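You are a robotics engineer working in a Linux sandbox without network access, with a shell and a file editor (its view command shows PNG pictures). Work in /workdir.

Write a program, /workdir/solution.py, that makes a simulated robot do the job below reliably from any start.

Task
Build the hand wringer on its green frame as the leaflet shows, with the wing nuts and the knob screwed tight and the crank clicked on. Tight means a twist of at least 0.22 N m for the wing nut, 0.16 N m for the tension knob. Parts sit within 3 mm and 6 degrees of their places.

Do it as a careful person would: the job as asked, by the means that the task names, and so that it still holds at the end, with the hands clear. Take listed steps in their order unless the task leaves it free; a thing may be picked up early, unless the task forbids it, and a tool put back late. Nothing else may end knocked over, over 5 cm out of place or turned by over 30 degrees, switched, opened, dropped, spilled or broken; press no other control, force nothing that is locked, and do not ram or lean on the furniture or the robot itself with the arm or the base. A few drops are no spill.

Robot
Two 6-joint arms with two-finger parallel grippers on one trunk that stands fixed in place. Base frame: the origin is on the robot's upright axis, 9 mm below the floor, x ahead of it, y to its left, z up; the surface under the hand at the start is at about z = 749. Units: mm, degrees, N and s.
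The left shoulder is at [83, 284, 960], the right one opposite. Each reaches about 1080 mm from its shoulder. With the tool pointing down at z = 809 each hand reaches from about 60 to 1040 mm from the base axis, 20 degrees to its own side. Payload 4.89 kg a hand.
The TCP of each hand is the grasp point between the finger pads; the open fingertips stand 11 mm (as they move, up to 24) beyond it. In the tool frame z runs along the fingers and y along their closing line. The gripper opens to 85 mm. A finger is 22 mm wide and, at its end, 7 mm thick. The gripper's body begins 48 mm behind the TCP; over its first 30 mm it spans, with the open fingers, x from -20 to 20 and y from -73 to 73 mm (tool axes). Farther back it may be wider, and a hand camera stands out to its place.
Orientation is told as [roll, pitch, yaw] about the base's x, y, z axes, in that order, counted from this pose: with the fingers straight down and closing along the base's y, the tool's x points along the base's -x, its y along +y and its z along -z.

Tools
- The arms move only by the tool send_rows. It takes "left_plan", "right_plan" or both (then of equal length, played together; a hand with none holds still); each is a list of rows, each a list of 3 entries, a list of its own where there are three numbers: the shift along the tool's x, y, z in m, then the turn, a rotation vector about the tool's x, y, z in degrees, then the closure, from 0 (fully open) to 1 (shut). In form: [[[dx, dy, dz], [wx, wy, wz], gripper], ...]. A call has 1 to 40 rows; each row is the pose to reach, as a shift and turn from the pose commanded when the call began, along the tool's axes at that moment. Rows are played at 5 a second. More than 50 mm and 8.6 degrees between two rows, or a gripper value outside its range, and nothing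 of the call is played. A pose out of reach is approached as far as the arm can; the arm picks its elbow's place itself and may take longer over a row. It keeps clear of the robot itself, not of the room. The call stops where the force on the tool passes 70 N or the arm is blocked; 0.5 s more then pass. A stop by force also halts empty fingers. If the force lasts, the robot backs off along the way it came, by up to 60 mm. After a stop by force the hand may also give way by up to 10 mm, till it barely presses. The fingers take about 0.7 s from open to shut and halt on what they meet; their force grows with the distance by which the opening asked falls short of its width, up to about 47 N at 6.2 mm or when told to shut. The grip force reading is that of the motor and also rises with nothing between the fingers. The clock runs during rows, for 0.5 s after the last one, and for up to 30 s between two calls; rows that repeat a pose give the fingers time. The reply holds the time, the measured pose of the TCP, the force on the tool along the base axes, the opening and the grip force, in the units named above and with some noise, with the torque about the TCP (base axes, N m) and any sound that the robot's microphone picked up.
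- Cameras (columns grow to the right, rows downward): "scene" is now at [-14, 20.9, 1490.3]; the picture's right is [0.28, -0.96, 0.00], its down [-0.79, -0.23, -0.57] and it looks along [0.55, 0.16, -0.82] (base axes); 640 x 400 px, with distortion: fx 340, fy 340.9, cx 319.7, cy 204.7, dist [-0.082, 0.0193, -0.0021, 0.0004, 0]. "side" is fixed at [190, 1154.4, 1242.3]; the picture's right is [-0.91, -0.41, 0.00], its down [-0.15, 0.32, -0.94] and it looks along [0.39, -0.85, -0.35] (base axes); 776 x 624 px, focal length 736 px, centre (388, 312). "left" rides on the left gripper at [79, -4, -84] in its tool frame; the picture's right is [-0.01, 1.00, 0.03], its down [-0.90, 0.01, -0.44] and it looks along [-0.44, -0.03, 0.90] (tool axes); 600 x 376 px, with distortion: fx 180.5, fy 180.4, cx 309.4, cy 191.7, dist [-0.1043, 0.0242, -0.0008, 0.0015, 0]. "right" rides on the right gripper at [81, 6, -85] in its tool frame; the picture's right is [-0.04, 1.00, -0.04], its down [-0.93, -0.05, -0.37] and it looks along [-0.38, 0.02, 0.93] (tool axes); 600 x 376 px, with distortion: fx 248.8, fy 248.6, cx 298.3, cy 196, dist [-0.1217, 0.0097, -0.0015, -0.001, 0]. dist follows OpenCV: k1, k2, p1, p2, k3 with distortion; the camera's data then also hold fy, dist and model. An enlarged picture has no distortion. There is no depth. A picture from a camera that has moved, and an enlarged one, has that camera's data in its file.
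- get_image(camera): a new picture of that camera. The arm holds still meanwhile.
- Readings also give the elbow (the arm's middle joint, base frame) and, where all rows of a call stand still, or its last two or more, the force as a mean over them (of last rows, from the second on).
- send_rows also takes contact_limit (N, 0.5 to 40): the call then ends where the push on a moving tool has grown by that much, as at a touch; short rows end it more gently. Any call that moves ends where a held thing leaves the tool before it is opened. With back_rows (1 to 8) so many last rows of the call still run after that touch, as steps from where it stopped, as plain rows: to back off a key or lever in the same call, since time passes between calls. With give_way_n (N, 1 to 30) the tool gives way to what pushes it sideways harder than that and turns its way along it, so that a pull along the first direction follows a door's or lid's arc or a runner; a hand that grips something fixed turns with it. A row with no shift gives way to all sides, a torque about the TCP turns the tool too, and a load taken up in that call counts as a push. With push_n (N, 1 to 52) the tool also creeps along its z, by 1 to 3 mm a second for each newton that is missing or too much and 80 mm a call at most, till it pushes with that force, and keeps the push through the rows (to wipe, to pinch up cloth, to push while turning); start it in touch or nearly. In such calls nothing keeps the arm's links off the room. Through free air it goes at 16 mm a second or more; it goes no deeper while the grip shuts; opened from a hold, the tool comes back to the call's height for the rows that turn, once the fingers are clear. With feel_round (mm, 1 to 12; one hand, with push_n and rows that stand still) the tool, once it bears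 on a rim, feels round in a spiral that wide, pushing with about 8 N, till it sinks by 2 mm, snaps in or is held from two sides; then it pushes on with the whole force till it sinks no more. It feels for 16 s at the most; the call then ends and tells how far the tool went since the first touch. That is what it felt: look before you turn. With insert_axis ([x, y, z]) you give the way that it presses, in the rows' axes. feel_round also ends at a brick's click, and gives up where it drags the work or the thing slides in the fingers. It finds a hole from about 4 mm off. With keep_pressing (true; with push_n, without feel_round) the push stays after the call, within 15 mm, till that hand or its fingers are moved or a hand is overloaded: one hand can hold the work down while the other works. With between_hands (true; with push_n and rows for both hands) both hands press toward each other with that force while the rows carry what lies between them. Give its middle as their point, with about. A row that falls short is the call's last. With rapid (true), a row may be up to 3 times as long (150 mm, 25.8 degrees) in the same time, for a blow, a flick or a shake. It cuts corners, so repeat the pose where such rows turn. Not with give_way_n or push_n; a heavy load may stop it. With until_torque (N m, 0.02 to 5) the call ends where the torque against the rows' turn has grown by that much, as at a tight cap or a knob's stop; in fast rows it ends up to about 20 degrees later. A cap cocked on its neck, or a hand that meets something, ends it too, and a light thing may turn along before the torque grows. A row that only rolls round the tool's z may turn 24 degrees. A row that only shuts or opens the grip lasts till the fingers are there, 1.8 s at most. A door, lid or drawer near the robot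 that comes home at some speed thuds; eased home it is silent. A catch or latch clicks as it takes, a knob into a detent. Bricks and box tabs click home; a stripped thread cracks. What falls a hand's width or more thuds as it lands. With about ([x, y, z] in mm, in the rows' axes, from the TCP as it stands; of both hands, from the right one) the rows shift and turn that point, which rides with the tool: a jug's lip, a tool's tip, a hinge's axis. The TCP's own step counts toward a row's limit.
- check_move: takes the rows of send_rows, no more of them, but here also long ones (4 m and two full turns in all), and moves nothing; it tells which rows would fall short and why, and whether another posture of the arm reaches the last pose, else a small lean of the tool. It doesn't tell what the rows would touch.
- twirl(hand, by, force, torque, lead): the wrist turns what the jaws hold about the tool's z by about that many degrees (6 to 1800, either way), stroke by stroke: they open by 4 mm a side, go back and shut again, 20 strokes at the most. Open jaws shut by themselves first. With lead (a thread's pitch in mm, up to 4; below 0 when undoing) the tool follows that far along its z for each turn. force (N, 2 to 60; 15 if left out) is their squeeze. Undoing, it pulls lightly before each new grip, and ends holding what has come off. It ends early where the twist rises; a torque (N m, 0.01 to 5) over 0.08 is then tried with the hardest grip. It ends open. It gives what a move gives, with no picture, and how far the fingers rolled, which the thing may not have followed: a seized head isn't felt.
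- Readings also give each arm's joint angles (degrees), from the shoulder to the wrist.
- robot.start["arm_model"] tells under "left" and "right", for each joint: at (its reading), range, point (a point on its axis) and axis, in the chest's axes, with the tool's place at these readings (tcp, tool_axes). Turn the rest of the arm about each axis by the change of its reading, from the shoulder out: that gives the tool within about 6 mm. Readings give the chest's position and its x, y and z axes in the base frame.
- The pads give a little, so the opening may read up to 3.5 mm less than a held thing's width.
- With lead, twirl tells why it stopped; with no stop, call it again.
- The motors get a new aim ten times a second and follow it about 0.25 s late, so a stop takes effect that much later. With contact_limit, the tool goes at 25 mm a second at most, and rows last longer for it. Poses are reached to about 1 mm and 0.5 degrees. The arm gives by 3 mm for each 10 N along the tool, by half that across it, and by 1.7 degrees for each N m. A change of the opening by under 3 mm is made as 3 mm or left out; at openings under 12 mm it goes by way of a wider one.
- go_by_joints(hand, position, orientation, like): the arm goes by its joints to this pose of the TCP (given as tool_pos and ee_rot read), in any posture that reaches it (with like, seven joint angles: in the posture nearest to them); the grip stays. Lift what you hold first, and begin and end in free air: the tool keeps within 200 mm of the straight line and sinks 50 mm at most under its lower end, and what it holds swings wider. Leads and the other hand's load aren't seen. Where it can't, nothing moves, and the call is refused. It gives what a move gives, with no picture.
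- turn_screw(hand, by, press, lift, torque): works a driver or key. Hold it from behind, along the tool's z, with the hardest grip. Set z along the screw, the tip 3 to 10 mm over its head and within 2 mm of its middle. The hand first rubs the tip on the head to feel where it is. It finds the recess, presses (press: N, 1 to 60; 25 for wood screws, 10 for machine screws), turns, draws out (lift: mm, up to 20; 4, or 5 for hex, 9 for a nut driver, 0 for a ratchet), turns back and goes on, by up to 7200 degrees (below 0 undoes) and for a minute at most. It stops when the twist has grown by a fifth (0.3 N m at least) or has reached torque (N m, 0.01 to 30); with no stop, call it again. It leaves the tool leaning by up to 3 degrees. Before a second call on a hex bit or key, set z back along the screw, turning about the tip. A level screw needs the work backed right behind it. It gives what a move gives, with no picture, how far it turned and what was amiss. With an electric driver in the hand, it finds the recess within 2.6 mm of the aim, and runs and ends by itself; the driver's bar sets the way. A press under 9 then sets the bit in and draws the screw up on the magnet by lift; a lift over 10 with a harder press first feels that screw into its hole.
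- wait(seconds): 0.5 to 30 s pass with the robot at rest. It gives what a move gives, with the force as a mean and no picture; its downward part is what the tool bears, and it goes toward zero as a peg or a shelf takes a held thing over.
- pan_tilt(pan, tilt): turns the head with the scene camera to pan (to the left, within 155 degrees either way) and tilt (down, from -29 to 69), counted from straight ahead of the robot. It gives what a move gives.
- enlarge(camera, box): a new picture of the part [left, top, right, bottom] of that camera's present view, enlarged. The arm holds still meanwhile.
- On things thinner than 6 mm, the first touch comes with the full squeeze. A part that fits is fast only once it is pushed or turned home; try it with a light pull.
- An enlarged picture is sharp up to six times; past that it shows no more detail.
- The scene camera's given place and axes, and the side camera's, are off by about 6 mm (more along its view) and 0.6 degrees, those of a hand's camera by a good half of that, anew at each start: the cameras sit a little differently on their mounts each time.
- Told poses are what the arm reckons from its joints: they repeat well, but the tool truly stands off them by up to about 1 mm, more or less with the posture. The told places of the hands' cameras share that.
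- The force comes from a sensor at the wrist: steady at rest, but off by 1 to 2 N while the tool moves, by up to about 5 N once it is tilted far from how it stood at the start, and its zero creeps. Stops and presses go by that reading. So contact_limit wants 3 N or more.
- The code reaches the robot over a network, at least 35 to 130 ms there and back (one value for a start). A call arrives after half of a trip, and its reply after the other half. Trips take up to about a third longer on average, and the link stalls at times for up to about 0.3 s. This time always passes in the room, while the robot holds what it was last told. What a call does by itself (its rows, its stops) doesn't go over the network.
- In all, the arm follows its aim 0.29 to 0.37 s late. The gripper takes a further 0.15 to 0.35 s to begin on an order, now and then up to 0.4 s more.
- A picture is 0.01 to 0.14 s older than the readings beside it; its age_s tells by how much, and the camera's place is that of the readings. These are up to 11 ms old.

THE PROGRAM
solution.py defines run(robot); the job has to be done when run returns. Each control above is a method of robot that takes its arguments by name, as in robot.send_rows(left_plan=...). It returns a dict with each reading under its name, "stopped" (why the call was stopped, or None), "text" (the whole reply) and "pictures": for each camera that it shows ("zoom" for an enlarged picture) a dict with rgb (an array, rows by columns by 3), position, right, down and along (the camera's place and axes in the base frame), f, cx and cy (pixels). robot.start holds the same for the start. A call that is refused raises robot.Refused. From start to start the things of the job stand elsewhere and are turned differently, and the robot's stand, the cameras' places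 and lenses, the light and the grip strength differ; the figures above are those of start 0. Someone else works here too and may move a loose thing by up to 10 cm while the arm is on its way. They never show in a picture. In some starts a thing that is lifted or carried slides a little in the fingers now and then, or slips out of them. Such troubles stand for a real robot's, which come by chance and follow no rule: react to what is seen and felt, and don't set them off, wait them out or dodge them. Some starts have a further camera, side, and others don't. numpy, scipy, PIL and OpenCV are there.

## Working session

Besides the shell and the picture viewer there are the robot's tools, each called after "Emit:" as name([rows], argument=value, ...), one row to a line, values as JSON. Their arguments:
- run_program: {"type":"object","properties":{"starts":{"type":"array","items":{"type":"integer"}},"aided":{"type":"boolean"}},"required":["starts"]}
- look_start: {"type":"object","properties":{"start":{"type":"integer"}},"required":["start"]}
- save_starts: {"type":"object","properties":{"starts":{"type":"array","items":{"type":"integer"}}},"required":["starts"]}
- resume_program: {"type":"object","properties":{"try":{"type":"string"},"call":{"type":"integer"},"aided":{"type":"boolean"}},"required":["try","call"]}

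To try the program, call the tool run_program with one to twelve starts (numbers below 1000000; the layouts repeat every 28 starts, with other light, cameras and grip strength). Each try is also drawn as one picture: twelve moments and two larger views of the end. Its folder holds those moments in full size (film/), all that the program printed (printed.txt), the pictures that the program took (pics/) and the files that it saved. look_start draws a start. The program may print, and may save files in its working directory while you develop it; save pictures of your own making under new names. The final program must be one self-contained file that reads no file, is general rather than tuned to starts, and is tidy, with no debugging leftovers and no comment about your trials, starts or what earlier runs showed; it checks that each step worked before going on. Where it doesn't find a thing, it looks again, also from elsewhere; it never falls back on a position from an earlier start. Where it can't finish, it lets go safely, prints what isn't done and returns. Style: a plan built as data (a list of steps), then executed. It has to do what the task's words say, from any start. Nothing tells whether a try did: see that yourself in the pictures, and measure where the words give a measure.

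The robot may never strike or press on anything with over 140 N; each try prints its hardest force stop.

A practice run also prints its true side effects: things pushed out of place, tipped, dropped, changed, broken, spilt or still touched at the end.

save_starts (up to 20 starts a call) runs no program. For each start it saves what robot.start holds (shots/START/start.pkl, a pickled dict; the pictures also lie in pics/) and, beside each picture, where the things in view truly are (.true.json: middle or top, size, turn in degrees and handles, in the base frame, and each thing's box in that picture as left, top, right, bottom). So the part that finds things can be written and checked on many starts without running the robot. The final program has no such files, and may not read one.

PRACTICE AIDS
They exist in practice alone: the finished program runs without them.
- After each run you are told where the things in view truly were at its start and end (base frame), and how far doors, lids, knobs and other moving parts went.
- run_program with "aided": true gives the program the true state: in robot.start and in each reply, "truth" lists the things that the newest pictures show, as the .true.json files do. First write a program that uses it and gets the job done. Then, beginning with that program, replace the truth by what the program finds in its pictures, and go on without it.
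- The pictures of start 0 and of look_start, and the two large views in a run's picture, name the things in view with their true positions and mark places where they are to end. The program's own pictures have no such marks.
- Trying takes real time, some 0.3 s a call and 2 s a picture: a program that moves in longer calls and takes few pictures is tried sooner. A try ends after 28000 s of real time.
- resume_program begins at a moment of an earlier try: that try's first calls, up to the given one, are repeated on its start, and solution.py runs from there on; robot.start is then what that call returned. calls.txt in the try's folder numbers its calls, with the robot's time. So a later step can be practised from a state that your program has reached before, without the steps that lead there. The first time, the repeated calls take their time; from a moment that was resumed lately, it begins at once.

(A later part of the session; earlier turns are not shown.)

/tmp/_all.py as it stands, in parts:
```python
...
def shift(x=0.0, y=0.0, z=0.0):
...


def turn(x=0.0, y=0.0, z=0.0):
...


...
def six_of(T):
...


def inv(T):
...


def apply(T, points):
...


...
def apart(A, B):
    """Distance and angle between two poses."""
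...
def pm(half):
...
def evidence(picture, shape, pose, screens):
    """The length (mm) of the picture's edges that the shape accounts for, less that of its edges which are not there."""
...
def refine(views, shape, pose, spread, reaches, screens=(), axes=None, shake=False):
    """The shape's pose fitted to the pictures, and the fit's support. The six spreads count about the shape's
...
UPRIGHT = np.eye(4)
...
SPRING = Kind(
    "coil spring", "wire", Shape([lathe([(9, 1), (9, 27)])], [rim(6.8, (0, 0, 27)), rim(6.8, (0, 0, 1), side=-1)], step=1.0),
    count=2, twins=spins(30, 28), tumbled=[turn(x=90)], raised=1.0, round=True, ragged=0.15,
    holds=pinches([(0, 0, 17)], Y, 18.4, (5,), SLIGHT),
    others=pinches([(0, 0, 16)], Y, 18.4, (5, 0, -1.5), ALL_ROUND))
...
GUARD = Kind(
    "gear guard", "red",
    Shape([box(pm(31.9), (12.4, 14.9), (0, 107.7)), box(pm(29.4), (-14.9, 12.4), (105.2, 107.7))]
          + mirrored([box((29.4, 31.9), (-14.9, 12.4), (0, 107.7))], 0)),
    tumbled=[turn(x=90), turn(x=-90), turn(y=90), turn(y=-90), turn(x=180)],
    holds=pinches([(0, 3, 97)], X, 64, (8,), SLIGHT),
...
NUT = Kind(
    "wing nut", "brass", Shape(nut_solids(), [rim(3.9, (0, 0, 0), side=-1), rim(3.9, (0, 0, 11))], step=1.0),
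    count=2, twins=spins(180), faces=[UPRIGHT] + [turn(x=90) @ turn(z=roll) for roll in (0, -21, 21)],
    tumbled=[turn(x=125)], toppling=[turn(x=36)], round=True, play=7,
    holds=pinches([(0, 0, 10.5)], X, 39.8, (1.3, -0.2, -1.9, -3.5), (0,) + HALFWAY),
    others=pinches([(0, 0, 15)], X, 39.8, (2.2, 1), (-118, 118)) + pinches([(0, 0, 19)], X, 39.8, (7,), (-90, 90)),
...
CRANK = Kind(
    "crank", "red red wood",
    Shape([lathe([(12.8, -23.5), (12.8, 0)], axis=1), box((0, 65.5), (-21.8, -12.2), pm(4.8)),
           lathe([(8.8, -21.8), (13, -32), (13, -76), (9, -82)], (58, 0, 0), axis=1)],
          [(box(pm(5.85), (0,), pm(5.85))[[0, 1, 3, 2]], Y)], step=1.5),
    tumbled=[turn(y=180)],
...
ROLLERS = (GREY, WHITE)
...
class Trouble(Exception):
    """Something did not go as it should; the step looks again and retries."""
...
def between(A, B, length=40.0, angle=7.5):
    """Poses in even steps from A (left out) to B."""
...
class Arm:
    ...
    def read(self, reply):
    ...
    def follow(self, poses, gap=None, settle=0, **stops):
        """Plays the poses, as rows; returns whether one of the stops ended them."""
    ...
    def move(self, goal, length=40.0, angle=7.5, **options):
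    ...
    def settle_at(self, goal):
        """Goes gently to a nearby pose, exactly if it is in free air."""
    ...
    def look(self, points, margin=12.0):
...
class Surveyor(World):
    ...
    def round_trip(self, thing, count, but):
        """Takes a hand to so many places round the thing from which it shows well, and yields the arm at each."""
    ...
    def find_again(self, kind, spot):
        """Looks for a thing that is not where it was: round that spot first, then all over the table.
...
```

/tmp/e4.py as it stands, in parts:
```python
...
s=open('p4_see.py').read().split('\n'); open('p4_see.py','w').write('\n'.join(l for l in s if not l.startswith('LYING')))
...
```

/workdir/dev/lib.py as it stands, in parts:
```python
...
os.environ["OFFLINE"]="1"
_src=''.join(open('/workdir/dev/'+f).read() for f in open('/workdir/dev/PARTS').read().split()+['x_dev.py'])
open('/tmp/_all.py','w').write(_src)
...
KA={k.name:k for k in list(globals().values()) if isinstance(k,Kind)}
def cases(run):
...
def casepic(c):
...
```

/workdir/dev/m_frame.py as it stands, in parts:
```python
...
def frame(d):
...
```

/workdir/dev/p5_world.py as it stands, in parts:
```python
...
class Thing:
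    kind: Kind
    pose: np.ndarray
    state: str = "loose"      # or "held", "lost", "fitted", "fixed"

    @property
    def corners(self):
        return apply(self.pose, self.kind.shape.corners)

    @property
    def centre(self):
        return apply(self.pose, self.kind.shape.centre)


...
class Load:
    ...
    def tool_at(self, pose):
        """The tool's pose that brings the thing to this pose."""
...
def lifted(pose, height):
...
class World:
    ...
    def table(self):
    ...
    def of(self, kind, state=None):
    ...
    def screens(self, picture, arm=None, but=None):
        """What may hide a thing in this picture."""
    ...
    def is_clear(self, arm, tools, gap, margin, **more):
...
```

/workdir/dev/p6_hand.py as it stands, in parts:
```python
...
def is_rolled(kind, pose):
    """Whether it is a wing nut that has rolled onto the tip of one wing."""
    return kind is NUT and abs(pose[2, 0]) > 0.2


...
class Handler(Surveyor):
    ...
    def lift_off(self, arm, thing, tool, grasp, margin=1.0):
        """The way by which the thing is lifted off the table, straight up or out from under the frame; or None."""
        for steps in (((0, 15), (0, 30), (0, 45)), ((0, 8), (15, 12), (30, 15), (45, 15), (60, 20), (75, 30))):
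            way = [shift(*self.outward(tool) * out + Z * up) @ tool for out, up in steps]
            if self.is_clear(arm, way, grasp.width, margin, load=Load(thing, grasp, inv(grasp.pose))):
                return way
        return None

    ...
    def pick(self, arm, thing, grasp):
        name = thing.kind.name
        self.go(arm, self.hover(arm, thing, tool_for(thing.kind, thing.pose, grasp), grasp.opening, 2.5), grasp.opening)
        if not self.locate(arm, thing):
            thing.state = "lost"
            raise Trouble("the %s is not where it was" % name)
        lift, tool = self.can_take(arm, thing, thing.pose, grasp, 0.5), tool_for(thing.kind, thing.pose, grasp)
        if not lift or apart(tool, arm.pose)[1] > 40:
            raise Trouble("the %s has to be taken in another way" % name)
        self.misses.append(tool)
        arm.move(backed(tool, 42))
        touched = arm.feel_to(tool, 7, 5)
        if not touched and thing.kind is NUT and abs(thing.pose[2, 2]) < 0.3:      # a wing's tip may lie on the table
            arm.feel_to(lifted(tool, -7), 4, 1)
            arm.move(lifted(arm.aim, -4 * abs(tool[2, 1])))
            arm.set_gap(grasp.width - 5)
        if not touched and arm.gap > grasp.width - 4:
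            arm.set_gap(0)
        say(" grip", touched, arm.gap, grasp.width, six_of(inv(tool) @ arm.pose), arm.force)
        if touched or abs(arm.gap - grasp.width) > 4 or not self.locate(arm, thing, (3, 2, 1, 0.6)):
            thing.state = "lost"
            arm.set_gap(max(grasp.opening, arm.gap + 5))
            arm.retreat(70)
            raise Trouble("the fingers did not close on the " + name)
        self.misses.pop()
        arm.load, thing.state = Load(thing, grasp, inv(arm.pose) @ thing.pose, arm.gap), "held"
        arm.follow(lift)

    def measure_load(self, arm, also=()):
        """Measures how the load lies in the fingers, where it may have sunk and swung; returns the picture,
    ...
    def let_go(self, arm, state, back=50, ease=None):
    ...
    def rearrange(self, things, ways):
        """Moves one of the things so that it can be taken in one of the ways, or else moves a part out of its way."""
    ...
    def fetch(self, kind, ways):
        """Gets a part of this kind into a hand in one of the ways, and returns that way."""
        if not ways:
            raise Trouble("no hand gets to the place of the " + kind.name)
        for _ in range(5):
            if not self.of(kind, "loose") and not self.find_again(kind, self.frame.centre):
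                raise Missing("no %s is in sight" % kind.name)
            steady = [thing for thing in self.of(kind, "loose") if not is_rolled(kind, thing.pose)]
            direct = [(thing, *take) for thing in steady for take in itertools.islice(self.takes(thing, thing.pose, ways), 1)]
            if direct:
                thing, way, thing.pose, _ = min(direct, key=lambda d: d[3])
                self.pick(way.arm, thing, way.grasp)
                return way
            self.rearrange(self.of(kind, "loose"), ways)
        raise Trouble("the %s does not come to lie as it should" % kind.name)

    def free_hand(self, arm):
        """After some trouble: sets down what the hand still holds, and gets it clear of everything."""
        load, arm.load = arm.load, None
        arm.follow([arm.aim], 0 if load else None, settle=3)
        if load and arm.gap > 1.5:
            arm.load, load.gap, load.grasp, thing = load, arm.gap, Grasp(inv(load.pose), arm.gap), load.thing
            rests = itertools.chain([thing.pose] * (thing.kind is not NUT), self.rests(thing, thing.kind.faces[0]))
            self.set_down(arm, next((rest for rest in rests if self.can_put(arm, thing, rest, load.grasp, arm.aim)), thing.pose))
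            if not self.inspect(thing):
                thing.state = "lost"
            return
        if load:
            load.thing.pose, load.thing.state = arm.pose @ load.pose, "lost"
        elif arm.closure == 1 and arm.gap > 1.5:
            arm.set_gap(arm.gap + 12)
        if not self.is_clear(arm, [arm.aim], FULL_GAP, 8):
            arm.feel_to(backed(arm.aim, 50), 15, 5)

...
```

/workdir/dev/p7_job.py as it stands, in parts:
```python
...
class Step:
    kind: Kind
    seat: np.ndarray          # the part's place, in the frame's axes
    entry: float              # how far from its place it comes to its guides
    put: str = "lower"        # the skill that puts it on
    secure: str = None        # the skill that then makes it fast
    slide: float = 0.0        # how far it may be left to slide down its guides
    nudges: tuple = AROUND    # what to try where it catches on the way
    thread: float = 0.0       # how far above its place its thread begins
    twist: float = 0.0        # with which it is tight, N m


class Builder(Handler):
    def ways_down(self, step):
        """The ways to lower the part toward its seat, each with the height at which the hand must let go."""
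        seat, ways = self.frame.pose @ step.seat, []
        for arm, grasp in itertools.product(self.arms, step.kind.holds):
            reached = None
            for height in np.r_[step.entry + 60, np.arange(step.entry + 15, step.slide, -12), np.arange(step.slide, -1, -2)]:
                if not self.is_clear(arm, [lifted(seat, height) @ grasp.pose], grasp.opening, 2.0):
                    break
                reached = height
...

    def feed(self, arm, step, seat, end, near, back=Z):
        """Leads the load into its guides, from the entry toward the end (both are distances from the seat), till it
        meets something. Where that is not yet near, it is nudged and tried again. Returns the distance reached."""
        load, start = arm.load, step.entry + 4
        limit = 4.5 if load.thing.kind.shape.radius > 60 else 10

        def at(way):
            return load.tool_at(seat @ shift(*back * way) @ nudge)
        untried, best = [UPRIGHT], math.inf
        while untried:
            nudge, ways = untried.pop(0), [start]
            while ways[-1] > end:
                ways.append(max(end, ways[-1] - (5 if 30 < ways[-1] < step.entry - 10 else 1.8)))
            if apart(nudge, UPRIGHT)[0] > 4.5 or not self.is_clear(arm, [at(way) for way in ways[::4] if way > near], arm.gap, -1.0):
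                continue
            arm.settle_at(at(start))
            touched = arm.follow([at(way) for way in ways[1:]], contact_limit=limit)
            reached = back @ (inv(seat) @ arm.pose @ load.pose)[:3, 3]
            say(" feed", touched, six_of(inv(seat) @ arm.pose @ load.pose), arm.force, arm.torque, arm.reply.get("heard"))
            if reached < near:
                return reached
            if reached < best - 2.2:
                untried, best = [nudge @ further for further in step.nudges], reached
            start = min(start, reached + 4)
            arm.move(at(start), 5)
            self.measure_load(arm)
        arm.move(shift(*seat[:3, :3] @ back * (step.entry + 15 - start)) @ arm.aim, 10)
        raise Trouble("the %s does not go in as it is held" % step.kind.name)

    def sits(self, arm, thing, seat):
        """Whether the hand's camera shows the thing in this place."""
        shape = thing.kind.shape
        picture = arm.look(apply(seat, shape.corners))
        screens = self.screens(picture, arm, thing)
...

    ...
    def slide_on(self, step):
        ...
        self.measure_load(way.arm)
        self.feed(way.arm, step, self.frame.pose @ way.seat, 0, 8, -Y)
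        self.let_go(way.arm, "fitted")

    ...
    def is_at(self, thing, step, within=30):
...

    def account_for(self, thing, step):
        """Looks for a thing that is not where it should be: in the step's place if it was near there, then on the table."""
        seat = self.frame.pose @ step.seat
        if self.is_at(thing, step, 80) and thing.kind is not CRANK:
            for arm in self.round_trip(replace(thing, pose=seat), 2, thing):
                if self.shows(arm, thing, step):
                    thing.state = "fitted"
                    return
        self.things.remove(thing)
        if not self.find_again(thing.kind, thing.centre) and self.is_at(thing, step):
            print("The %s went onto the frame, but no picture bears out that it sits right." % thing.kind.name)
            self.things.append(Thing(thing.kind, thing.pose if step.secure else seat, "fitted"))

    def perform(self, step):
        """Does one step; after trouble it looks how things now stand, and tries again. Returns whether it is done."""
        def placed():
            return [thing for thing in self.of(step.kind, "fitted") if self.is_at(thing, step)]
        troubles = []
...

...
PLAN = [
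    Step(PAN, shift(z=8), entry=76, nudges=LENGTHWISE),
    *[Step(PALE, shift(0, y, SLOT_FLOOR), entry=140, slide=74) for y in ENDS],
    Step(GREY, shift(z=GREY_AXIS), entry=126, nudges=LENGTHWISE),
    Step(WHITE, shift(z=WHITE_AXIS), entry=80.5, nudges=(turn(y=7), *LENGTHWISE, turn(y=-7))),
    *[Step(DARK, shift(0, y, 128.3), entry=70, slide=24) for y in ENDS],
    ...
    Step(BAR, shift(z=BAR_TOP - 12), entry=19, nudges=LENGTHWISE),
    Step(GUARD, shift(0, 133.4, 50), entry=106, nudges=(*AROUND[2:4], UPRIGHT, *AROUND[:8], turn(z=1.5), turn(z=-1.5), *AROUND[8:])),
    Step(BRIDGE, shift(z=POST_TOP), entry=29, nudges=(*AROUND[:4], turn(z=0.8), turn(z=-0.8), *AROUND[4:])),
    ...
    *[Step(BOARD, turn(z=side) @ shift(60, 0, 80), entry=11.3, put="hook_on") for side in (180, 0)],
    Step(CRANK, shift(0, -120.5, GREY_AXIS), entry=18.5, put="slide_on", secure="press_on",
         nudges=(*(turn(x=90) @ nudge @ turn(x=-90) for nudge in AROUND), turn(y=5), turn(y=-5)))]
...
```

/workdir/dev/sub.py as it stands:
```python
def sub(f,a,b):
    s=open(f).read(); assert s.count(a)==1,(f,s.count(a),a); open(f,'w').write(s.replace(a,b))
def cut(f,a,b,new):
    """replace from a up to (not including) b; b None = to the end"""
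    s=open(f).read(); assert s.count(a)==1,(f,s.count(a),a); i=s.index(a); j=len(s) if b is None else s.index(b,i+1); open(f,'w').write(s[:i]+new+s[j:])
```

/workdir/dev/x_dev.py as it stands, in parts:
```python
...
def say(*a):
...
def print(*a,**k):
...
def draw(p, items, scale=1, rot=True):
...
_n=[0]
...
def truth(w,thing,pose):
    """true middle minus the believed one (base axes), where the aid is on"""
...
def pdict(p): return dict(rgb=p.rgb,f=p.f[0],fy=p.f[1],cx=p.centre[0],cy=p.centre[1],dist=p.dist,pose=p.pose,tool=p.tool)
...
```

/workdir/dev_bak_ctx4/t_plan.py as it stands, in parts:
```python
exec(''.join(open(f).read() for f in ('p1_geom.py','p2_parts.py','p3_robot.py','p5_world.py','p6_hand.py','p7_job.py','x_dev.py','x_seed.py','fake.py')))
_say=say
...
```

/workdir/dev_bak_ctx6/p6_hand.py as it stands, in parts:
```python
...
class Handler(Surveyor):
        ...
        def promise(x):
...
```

```bash
cd /workdir/dev && cp -r /workdir/dev /workdir/dev_bak_038 && PYTHONPATH=. python3 - <<'E'
from sub import *
sub('p5_world.py','''    state: str = "loose"      # or "held", "lost", "fitted", "fixed"
''','''    state: str = "loose"      # or "held", "lost", "fitted", "fixed"
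    caught: float = 0.0       # how far it has to be lifted to come out of its guides
''')
sub('p6_hand.py','''        """The way by which the thing is lifted off the table, straight up or out from under the frame; or None."""
''','''        """The way by which the thing is lifted: straight up, out of its guides or out from under the frame; or None."""
        if thing.caught:
            way = between(tool, lifted(tool, thing.caught), 15)
            return way if self.is_clear(arm, way, grasp.width, margin, skip=[thing]) else None
''')
sub('p6_hand.py','''        arm.follow(lift)
''','''        thing.caught = 0.0
        if arm.follow(lift, contact_limit=25):
            self.let_go(arm, "lost")
            raise Trouble("the %s does not come free" % name)
''')
sub('p6_hand.py','''            steady = [thing for thing in self.of(kind, "loose") if not is_rolled(kind, thing.pose)]
''','''            things = [thing for thing in self.of(kind, "loose") if thing.caught] or self.of(kind, "loose")
            steady = [thing for thing in things if not is_rolled(kind, thing.pose)]
''')
sub('p6_hand.py','self.rearrange(self.of(kind, "loose"), ways)','self.rearrange(things, ways)')
sub('p6_hand.py','return kind is NUT and abs(pose[2, 0]) > 0.2','return kind is NUT and abs(pose[2, 0]) > 0.2 and abs(pose[2, 2]) < 0.5')
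sub('p6_hand.py','rests = itertools.chain([thing.pose] * (thing.kind is not NUT), self.rests(thing, thing.kind.faces[0]))',
 '''lay_well = thing.kind is not NUT and thing.corners[:, 2].min() < self.table + 7
            rests = itertools.chain([thing.pose] * bool(lay_well), self.rests(thing, thing.kind.faces[0]))''')
sub('p7_job.py','''    slide: float = 0.0 ''','''    back: tuple = (0, 0, 1)   # the direction from which it comes
    slide: float = 0.0 ''')
sub('p7_job.py','put="slide_on", secure="press_on",','put="slide_on", secure="press_on", back=(0, -1, 0),')
sub('p7_job.py','way.seat, 0, 8, -Y)','way.seat, 0, 8)')
sub('p7_job.py','shift(0, 133.4, 50)','shift(0, 133.7, 50)')
cut('p7_job.py','    def feed(self','    def sits(self','''    def feed(self, arm, step, seat, end, near):
        """Leads the load into its guides, from the entry toward the end (both are distances from the seat), till it
        meets something. Where that is not yet near, it is nudged, first the way that it was pushed aside, and tried
        again. Returns the distance reached."""
        load, back, start = arm.load, np.array(step.back), step.entry + 4
        limit = 4.5 if load.thing.kind.shape.radius > 62 else 10

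        def at(way):
            return load.tool_at(seat @ shift(*back * way) @ nudge)
        untried, best, yieldings = [UPRIGHT], math.inf, 0
        while untried:
            nudge, ways = untried.pop(0), [start]
            while ways[-1] > end:
                ways.append(max(end, ways[-1] - (5 if 30 < ways[-1] < step.entry - 10 else 1.8)))
            if apart(nudge, UPRIGHT)[0] > 4.5 or not self.is_clear(arm, [at(way) for way in ways[::4] if way > near], arm.gap, -1.0):
                continue
            arm.settle_at(at(start))
            arm.follow([at(way) for way in ways[1:]], contact_limit=limit)
            place = (inv(seat) @ arm.pose @ load.pose)[:3, 3]
            reached, aside = back @ place, (place - nudge[:3, 3]) * (back == 0)
            say(" feed", bool(arm.reply["stopped"]), six_of(inv(seat) @ arm.pose @ load.pose), aside, arm.force, arm.reply.get("heard"))
            if reached < near:
                return reached
            if reached < best - 2.2:
                untried, best = [nudge @ further for further in step.nudges], reached
            if np.linalg.norm(aside) > 1 and yieldings < 4:
                untried, yieldings = [shift(*1.4 * aside) @ nudge] + untried, yieldings + 1
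            start = min(start, reached + 4)
            arm.move(at(start), 5)
            self.measure_load(arm)
        arm.move(shift(*seat[:3, :3] @ back * (step.entry + 15 - start)) @ arm.aim, 10)
        raise Trouble("the %s does not go in as it is held" % step.kind.name)

''')
cut('p7_job.py','    def account_for(self','    def perform(self','''    def account_for(self, thing, step):
        """Looks for a thing that is not where it should be: in the step's guides if it was near them, then on the table."""
        kind, seat, back, support = thing.kind, self.frame.pose @ step.seat, np.array(step.back), 0
        if self.is_at(thing, step, 80):
            space = np.vstack([apply(seat @ shift(*back * way), kind.shape.corners) for way in (0, step.entry)])
            pictures = [arm.look(space) for arm in self.round_trip(replace(thing, pose=seat), 3, thing)]
            pose, support = pose_in_guides(pictures, step, seat, self.screens(None, but=thing))
            say(" in guides", support, six_of(inv(seat) @ pose), truth(self, thing, pose))
            guided(self, pictures, thing, pose)      # dev
        self.things.remove(thing)
        if support > 0.75 - kind.ragged or (not self.find_again(kind, thing.centre) and support > 0.55 - kind.ragged):
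            if is_home(step, inv(seat) @ pose):
                self.things.append(Thing(kind, pose if step.secure else seat, "fitted"))
            else:
                self.things.append(Thing(kind, pose, caught=max(45, step.entry + 15 - (pose - seat)[2, 3])))

''')
sub('p7_job.py','''class Builder(Handler):
''','''def pose_in_guides(pictures, step, seat, screens):
    """The best fit, with its support, of the step's part anywhere on its way to the seat."""
    shape, back = step.kind.shape, np.array(step.back)
    twists = [turn(*back * angle) for angle in range(0, 360 // len(step.kind.twins), 12)] if step.secure else [UPRIGHT]
    guesses = sorted((seat @ shift(*back * way) @ twist for way in np.arange(0, step.entry + 6, 3) for twist in twists),
                     key=lambda pose: -sum(promise(picture, shape, inv(picture.pose) @ pose, screens) for picture in pictures))
    fits = [refine(pictures, shape, guess, (3, 3, 3, 6, 6, 6), reaches, screens, seat)
            for guess in [seat] + guesses[:5] for reaches in ((2, 1, 0.6), (8, 6, 4, 3, 2, 1, 0.6))]
    return max(fits, key=lambda fit: fit[1] * sum(evidence(picture, shape, fit[0], screens) for picture in pictures))


def is_home(step, pose):
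    """Whether a part at this pose, in its seat's axes, is in its place, or is set to be made fast there."""
    shape, back = step.kind.shape, np.array(step.back)
    if step.secure:
        return np.linalg.norm(pose[:3, 3] * (back == 0)) < 2.5 and back @ pose[:3, :3] @ back > 0.99
    longest = np.eye(3)[np.argmax(shape.high - shape.low)]
    ends = [shape.centre + side * longest * (shape.high - shape.low) for side in pm(0.3)]
    return np.linalg.norm(apply(pose - UPRIGHT, ends if step.kind in (SPRING, *ROLLERS) else shape.corners), axis=1).max() < 3.2


class Builder(Handler):
''')
open('x_dev.py','a').write('''def guided(w,pictures,thing,pose):
    Image.fromarray(np.hstack([cv2.resize(draw(p,[(thing.kind.shape,pose)]),(450,282),interpolation=cv2.INTER_AREA) for p in pictures])).save(f'd{_n[0]:03d}_guides_{thing.kind.name.replace(" ","_")}.jpg',quality=90)
    with open('guides.pkl','ab') as f: pickle.dump(dict(n=w.robot._n,kind=thing.kind.name,guess=thing.pose,after=pose,pics=[pdict(p) for p in pictures],truth=w.robot._truth,things=[(t.kind.name,t.pose,t.state) for t in w.things if t is not thing]),f)
''')
E
cat > t_guide.py <<'E'
# pose_in_guides on pairs of saved seat checks that followed trouble
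exec(open('lib.py').read())
print(CRANK.shape.radius,GUARD.shape.radius)
for R in sorted(r for n in sys.argv[1:] for r in glob.glob(f'/workdir/runs/{n}*')):
    run=R.split('/')[-1]; C=[c for c in cases(run)]; used=-9
    for i,(a,b) in enumerate(zip(C,C[1:])):
        if a['what']==b['what'] and a['what'] in('seated','gauge') and a['gap']>80 and b['gap']>80 and i>used+1:
            used=i; k=KA[a['kind']]; F=[T for n,T,s in a['things'] if n=='frame'][0]
            step=min((s for s in PLAN if s.kind is k),key=lambda s:np.linalg.norm((F@s.seat-a['before'])[:2,3])); seat=F@step.seat; t0=time.time()
            pose,sup=pose_in_guides([casepic(c)[0] for c in (a,b)],step,seat,[(KA[n].shape,T) for n,T,s in a['things']])
            w=type('W',(),{'robot':type('R',(),{'_truth':b['truth']})})
            print(run[-3:],a['n'],k.name,round(sup,2),six_of(inv(seat)@pose).round(1),is_home(step,inv(seat)@pose),truth(w,Thing(k,pose),pose),round(time.time()-t0))
E
python3 t_guide.py 034 035 037 038 2>&1 | sed 's/  */ /g' | cut -c1-150
```

```text
58.62260656095054 64.33849936080263
209 220 dark bearing block 0.83 [ 0.4 1.5 18. 5.7 -1.9 0. ] False TRUE[-0.1 -1.4 -0.1] 1
209 299 dark bearing block 0.82 [ 0. 1.4 17.6 5.2 -0.1 0.1] False TRUE[ 0.7 -0.5 0.9] 1
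210 205 dark bearing block 0.36 [-0.1 0.9 -3.5 7.4 1.8 -0.2] False TRUE[ 0.2 -0.8 -9.8] 1
212 778 feed board 0.33 [-2.1 -0. -6.5 2.2 0.1 -0.1] False TRUE[-17.3 -34.8 -66.2] 1
213 798 pressure bar 0.51 [-1.6 -1.1 -2.5 1.8 8.1 0.5] False TRUE[ 1.3 -0.4 -12.7] 1
213 1382 wing nut 0.18 [-2.9 1.2 1.6 4.6 16.1 47.3] False TRUE[-42.7 209.6 -0.2] 2
213 1580 wing nut 0.71 [ -2. -3. 0.2 1. -1. 110.1] False TRUE[1.2 1.6 1.7] 2
213 1589 wing nut 0.71 [ -1.9 -3.4 0.2 -0.2 -1. 110.2] False TRUE[1.2 1.8 1.8] 2
213 1598 wing nut 0.68 [ -2. -2.9 0.2 1. -1.2 110.1] False TRUE[1.2 1.6 1.8] 2
217 81 pale bearing block 0.34 [ 1.4 11.8 46.5 19. 6. -6.9] False TRUE[ 5.2 -160.7 -103.5] 1
219 285 white roller 0.92 [ 0.2 -6.9 0.4 0. -2.1 0.2] False TRUE[ 1.2 -1.2 0.7] 2
219 344 dark bearing block 0.92 [-0.4 0.3 18.2 3.4 0.6 -0.1] False TRUE[-0.1 -0.3 0.5] 1
219 439 dark bearing block 0.98 [-0.1 1. 18.4 5.2 -1.9 -0. ] False TRUE[-0.5 -0.8 0.7] 1
220 88 pale bearing block 0.37 [ 1.3 1. 54. 2.9 -2.8 -0.2] False TRUE[ 77.4 -84.8 -110.9] 1
220 437 wing nut 0.32 [ 0.6 -1. 4.4 -2.7 2.8 98.3] True TRUE[ 0.6 -5.4 7.1] 2
220 527 wing nut 0.33 [ 0.4 -0.9 5.1 -1.2 1.8 98.4] True TRUE[ 0.7 -5. 6.6] 2
220 587 wing nut 0.33 [ 0.5 -0.9 4.3 -2. 2.7 98.5] True TRUE[ 0.6 -5.4 7.3] 2
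220 657 wing nut 0.35 [ 0.9 -0.2 4.6 -3.2 -2.6 98.9] True TRUE[-0.4 -5.2 6.4] 2
224 51 drip pan 0.79 [-2. 1. 2.9 -0.2 6. 2.2] False TRUE[-0.1 0. 1.4] 2
224 176 dark bearing block 0.29 [ -4.2 -9.7 55.5 -15.4 6.3 12.5] False TRUE[ 49.2 -115.4 -180.8] 1
229 200 coil spring 0.57 [ 0.3 1.5 0.6 4.6 -0.1 0.8] True TRUE[ 0.3 -0.1 0.2] 1
```

```bash
cd /workdir; ls dev; wc -l dev/p*.py dev/x_dev.py; cat dev/build.sh
```

```text
[ctx3] leaflet = A3 420x297 leaning back 30 deg (top 150 behind foot, 258 high); grid lines: x -201..201 step 67.2, from foot 8, 94.5, 182, 269 along slope. cradle = H: rails at y=+-55 (10 wide), x +-72, ~14 high; rollers 80 apart.
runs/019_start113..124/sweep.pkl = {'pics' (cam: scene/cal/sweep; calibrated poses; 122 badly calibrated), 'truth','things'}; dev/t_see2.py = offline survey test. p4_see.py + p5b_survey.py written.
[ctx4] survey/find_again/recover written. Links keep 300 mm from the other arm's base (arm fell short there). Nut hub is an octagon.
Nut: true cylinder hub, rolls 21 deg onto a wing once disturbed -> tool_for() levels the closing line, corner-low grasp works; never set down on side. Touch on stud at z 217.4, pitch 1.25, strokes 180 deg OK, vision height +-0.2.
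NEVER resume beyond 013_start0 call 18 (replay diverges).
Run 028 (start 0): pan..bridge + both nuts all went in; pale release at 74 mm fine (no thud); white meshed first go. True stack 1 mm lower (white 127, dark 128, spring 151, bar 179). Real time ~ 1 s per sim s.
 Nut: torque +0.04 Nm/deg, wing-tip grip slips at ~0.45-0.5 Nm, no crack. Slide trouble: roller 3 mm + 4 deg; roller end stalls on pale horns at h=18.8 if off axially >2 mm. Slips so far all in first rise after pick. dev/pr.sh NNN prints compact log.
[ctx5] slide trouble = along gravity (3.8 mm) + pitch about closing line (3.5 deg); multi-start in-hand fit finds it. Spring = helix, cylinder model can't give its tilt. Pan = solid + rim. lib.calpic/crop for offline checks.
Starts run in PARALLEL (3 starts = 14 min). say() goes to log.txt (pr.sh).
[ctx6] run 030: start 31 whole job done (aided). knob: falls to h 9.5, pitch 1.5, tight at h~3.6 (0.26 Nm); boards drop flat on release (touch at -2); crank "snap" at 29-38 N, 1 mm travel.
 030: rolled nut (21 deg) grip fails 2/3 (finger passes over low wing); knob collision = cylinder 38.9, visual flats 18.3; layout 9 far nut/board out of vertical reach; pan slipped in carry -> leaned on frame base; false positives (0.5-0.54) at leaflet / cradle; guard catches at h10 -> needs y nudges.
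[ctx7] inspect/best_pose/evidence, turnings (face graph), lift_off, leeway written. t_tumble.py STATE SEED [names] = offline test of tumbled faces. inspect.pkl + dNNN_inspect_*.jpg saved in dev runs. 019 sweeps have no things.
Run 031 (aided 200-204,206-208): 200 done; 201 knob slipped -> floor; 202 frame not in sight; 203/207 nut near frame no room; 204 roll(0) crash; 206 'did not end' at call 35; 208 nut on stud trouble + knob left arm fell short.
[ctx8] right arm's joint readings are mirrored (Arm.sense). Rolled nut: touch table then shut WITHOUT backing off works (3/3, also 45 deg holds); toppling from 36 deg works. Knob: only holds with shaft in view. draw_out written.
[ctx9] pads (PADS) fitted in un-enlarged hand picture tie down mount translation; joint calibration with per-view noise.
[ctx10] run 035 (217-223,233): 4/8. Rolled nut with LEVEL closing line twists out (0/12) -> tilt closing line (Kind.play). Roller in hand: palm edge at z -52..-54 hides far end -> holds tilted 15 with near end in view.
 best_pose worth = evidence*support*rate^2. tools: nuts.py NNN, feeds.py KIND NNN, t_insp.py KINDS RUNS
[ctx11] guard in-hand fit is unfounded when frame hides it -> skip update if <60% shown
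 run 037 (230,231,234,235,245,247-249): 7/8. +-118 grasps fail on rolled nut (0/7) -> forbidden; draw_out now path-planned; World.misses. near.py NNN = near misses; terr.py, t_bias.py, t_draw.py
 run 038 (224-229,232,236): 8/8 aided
PARTS
base0.py
build.sh
dump.py
fake.py
feeds.py
frame_fit.pkl
lib.py
m_frame.py
m_grip.py
m_parts.py
m_sock.py
meas.py
mem.sh
mont.py
near.py
nuts.py
p1_geom.py
p2_parts.py
p3_robot.py
p4_see.py
p5_world.py
p5b_survey.py
p6_hand.py
p7_job.py
plot.py
pr.sh
rolled.py
see1.sh
see2.sh
slips.py
slips2.py
sub.py
t_bias.py
t_cal.py
t_cases.py
t_col.py
t_crop.py
t_draw.py
t_guide.py
t_ik.py
t_insp.py
t_leaf.py
t_maps.py
t_plan.py
t_route.py
t_see0.py
t_see1.py
t_see2.py
t_show.py
t_smoke.py
t_tumble.py
t_x.py
terr.py
tri.py
why.py
x_dev.py
x_exp.py
x_exp1.py
x_exp2.py
x_exp3.py
x_seed.py
x_servo.py
x_sweep.py
   372 dev/p1_geom.py
   270 dev/p2_parts.py
   202 dev/p3_robot.py
   245 dev/p4_see.py
   191 dev/p5_world.py
   244 dev/p5b_survey.py
   419 dev/p6_hand.py
   407 dev/p7_job.py
     7 dev/plot.py
    89 dev/x_dev.py
  2446 total
#!/bin/bash
cd /workdir/dev
cat "$@" > ../solution.py
python3 -c "import ast;ast.parse(open('/workdir/solution.py').read())"
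```

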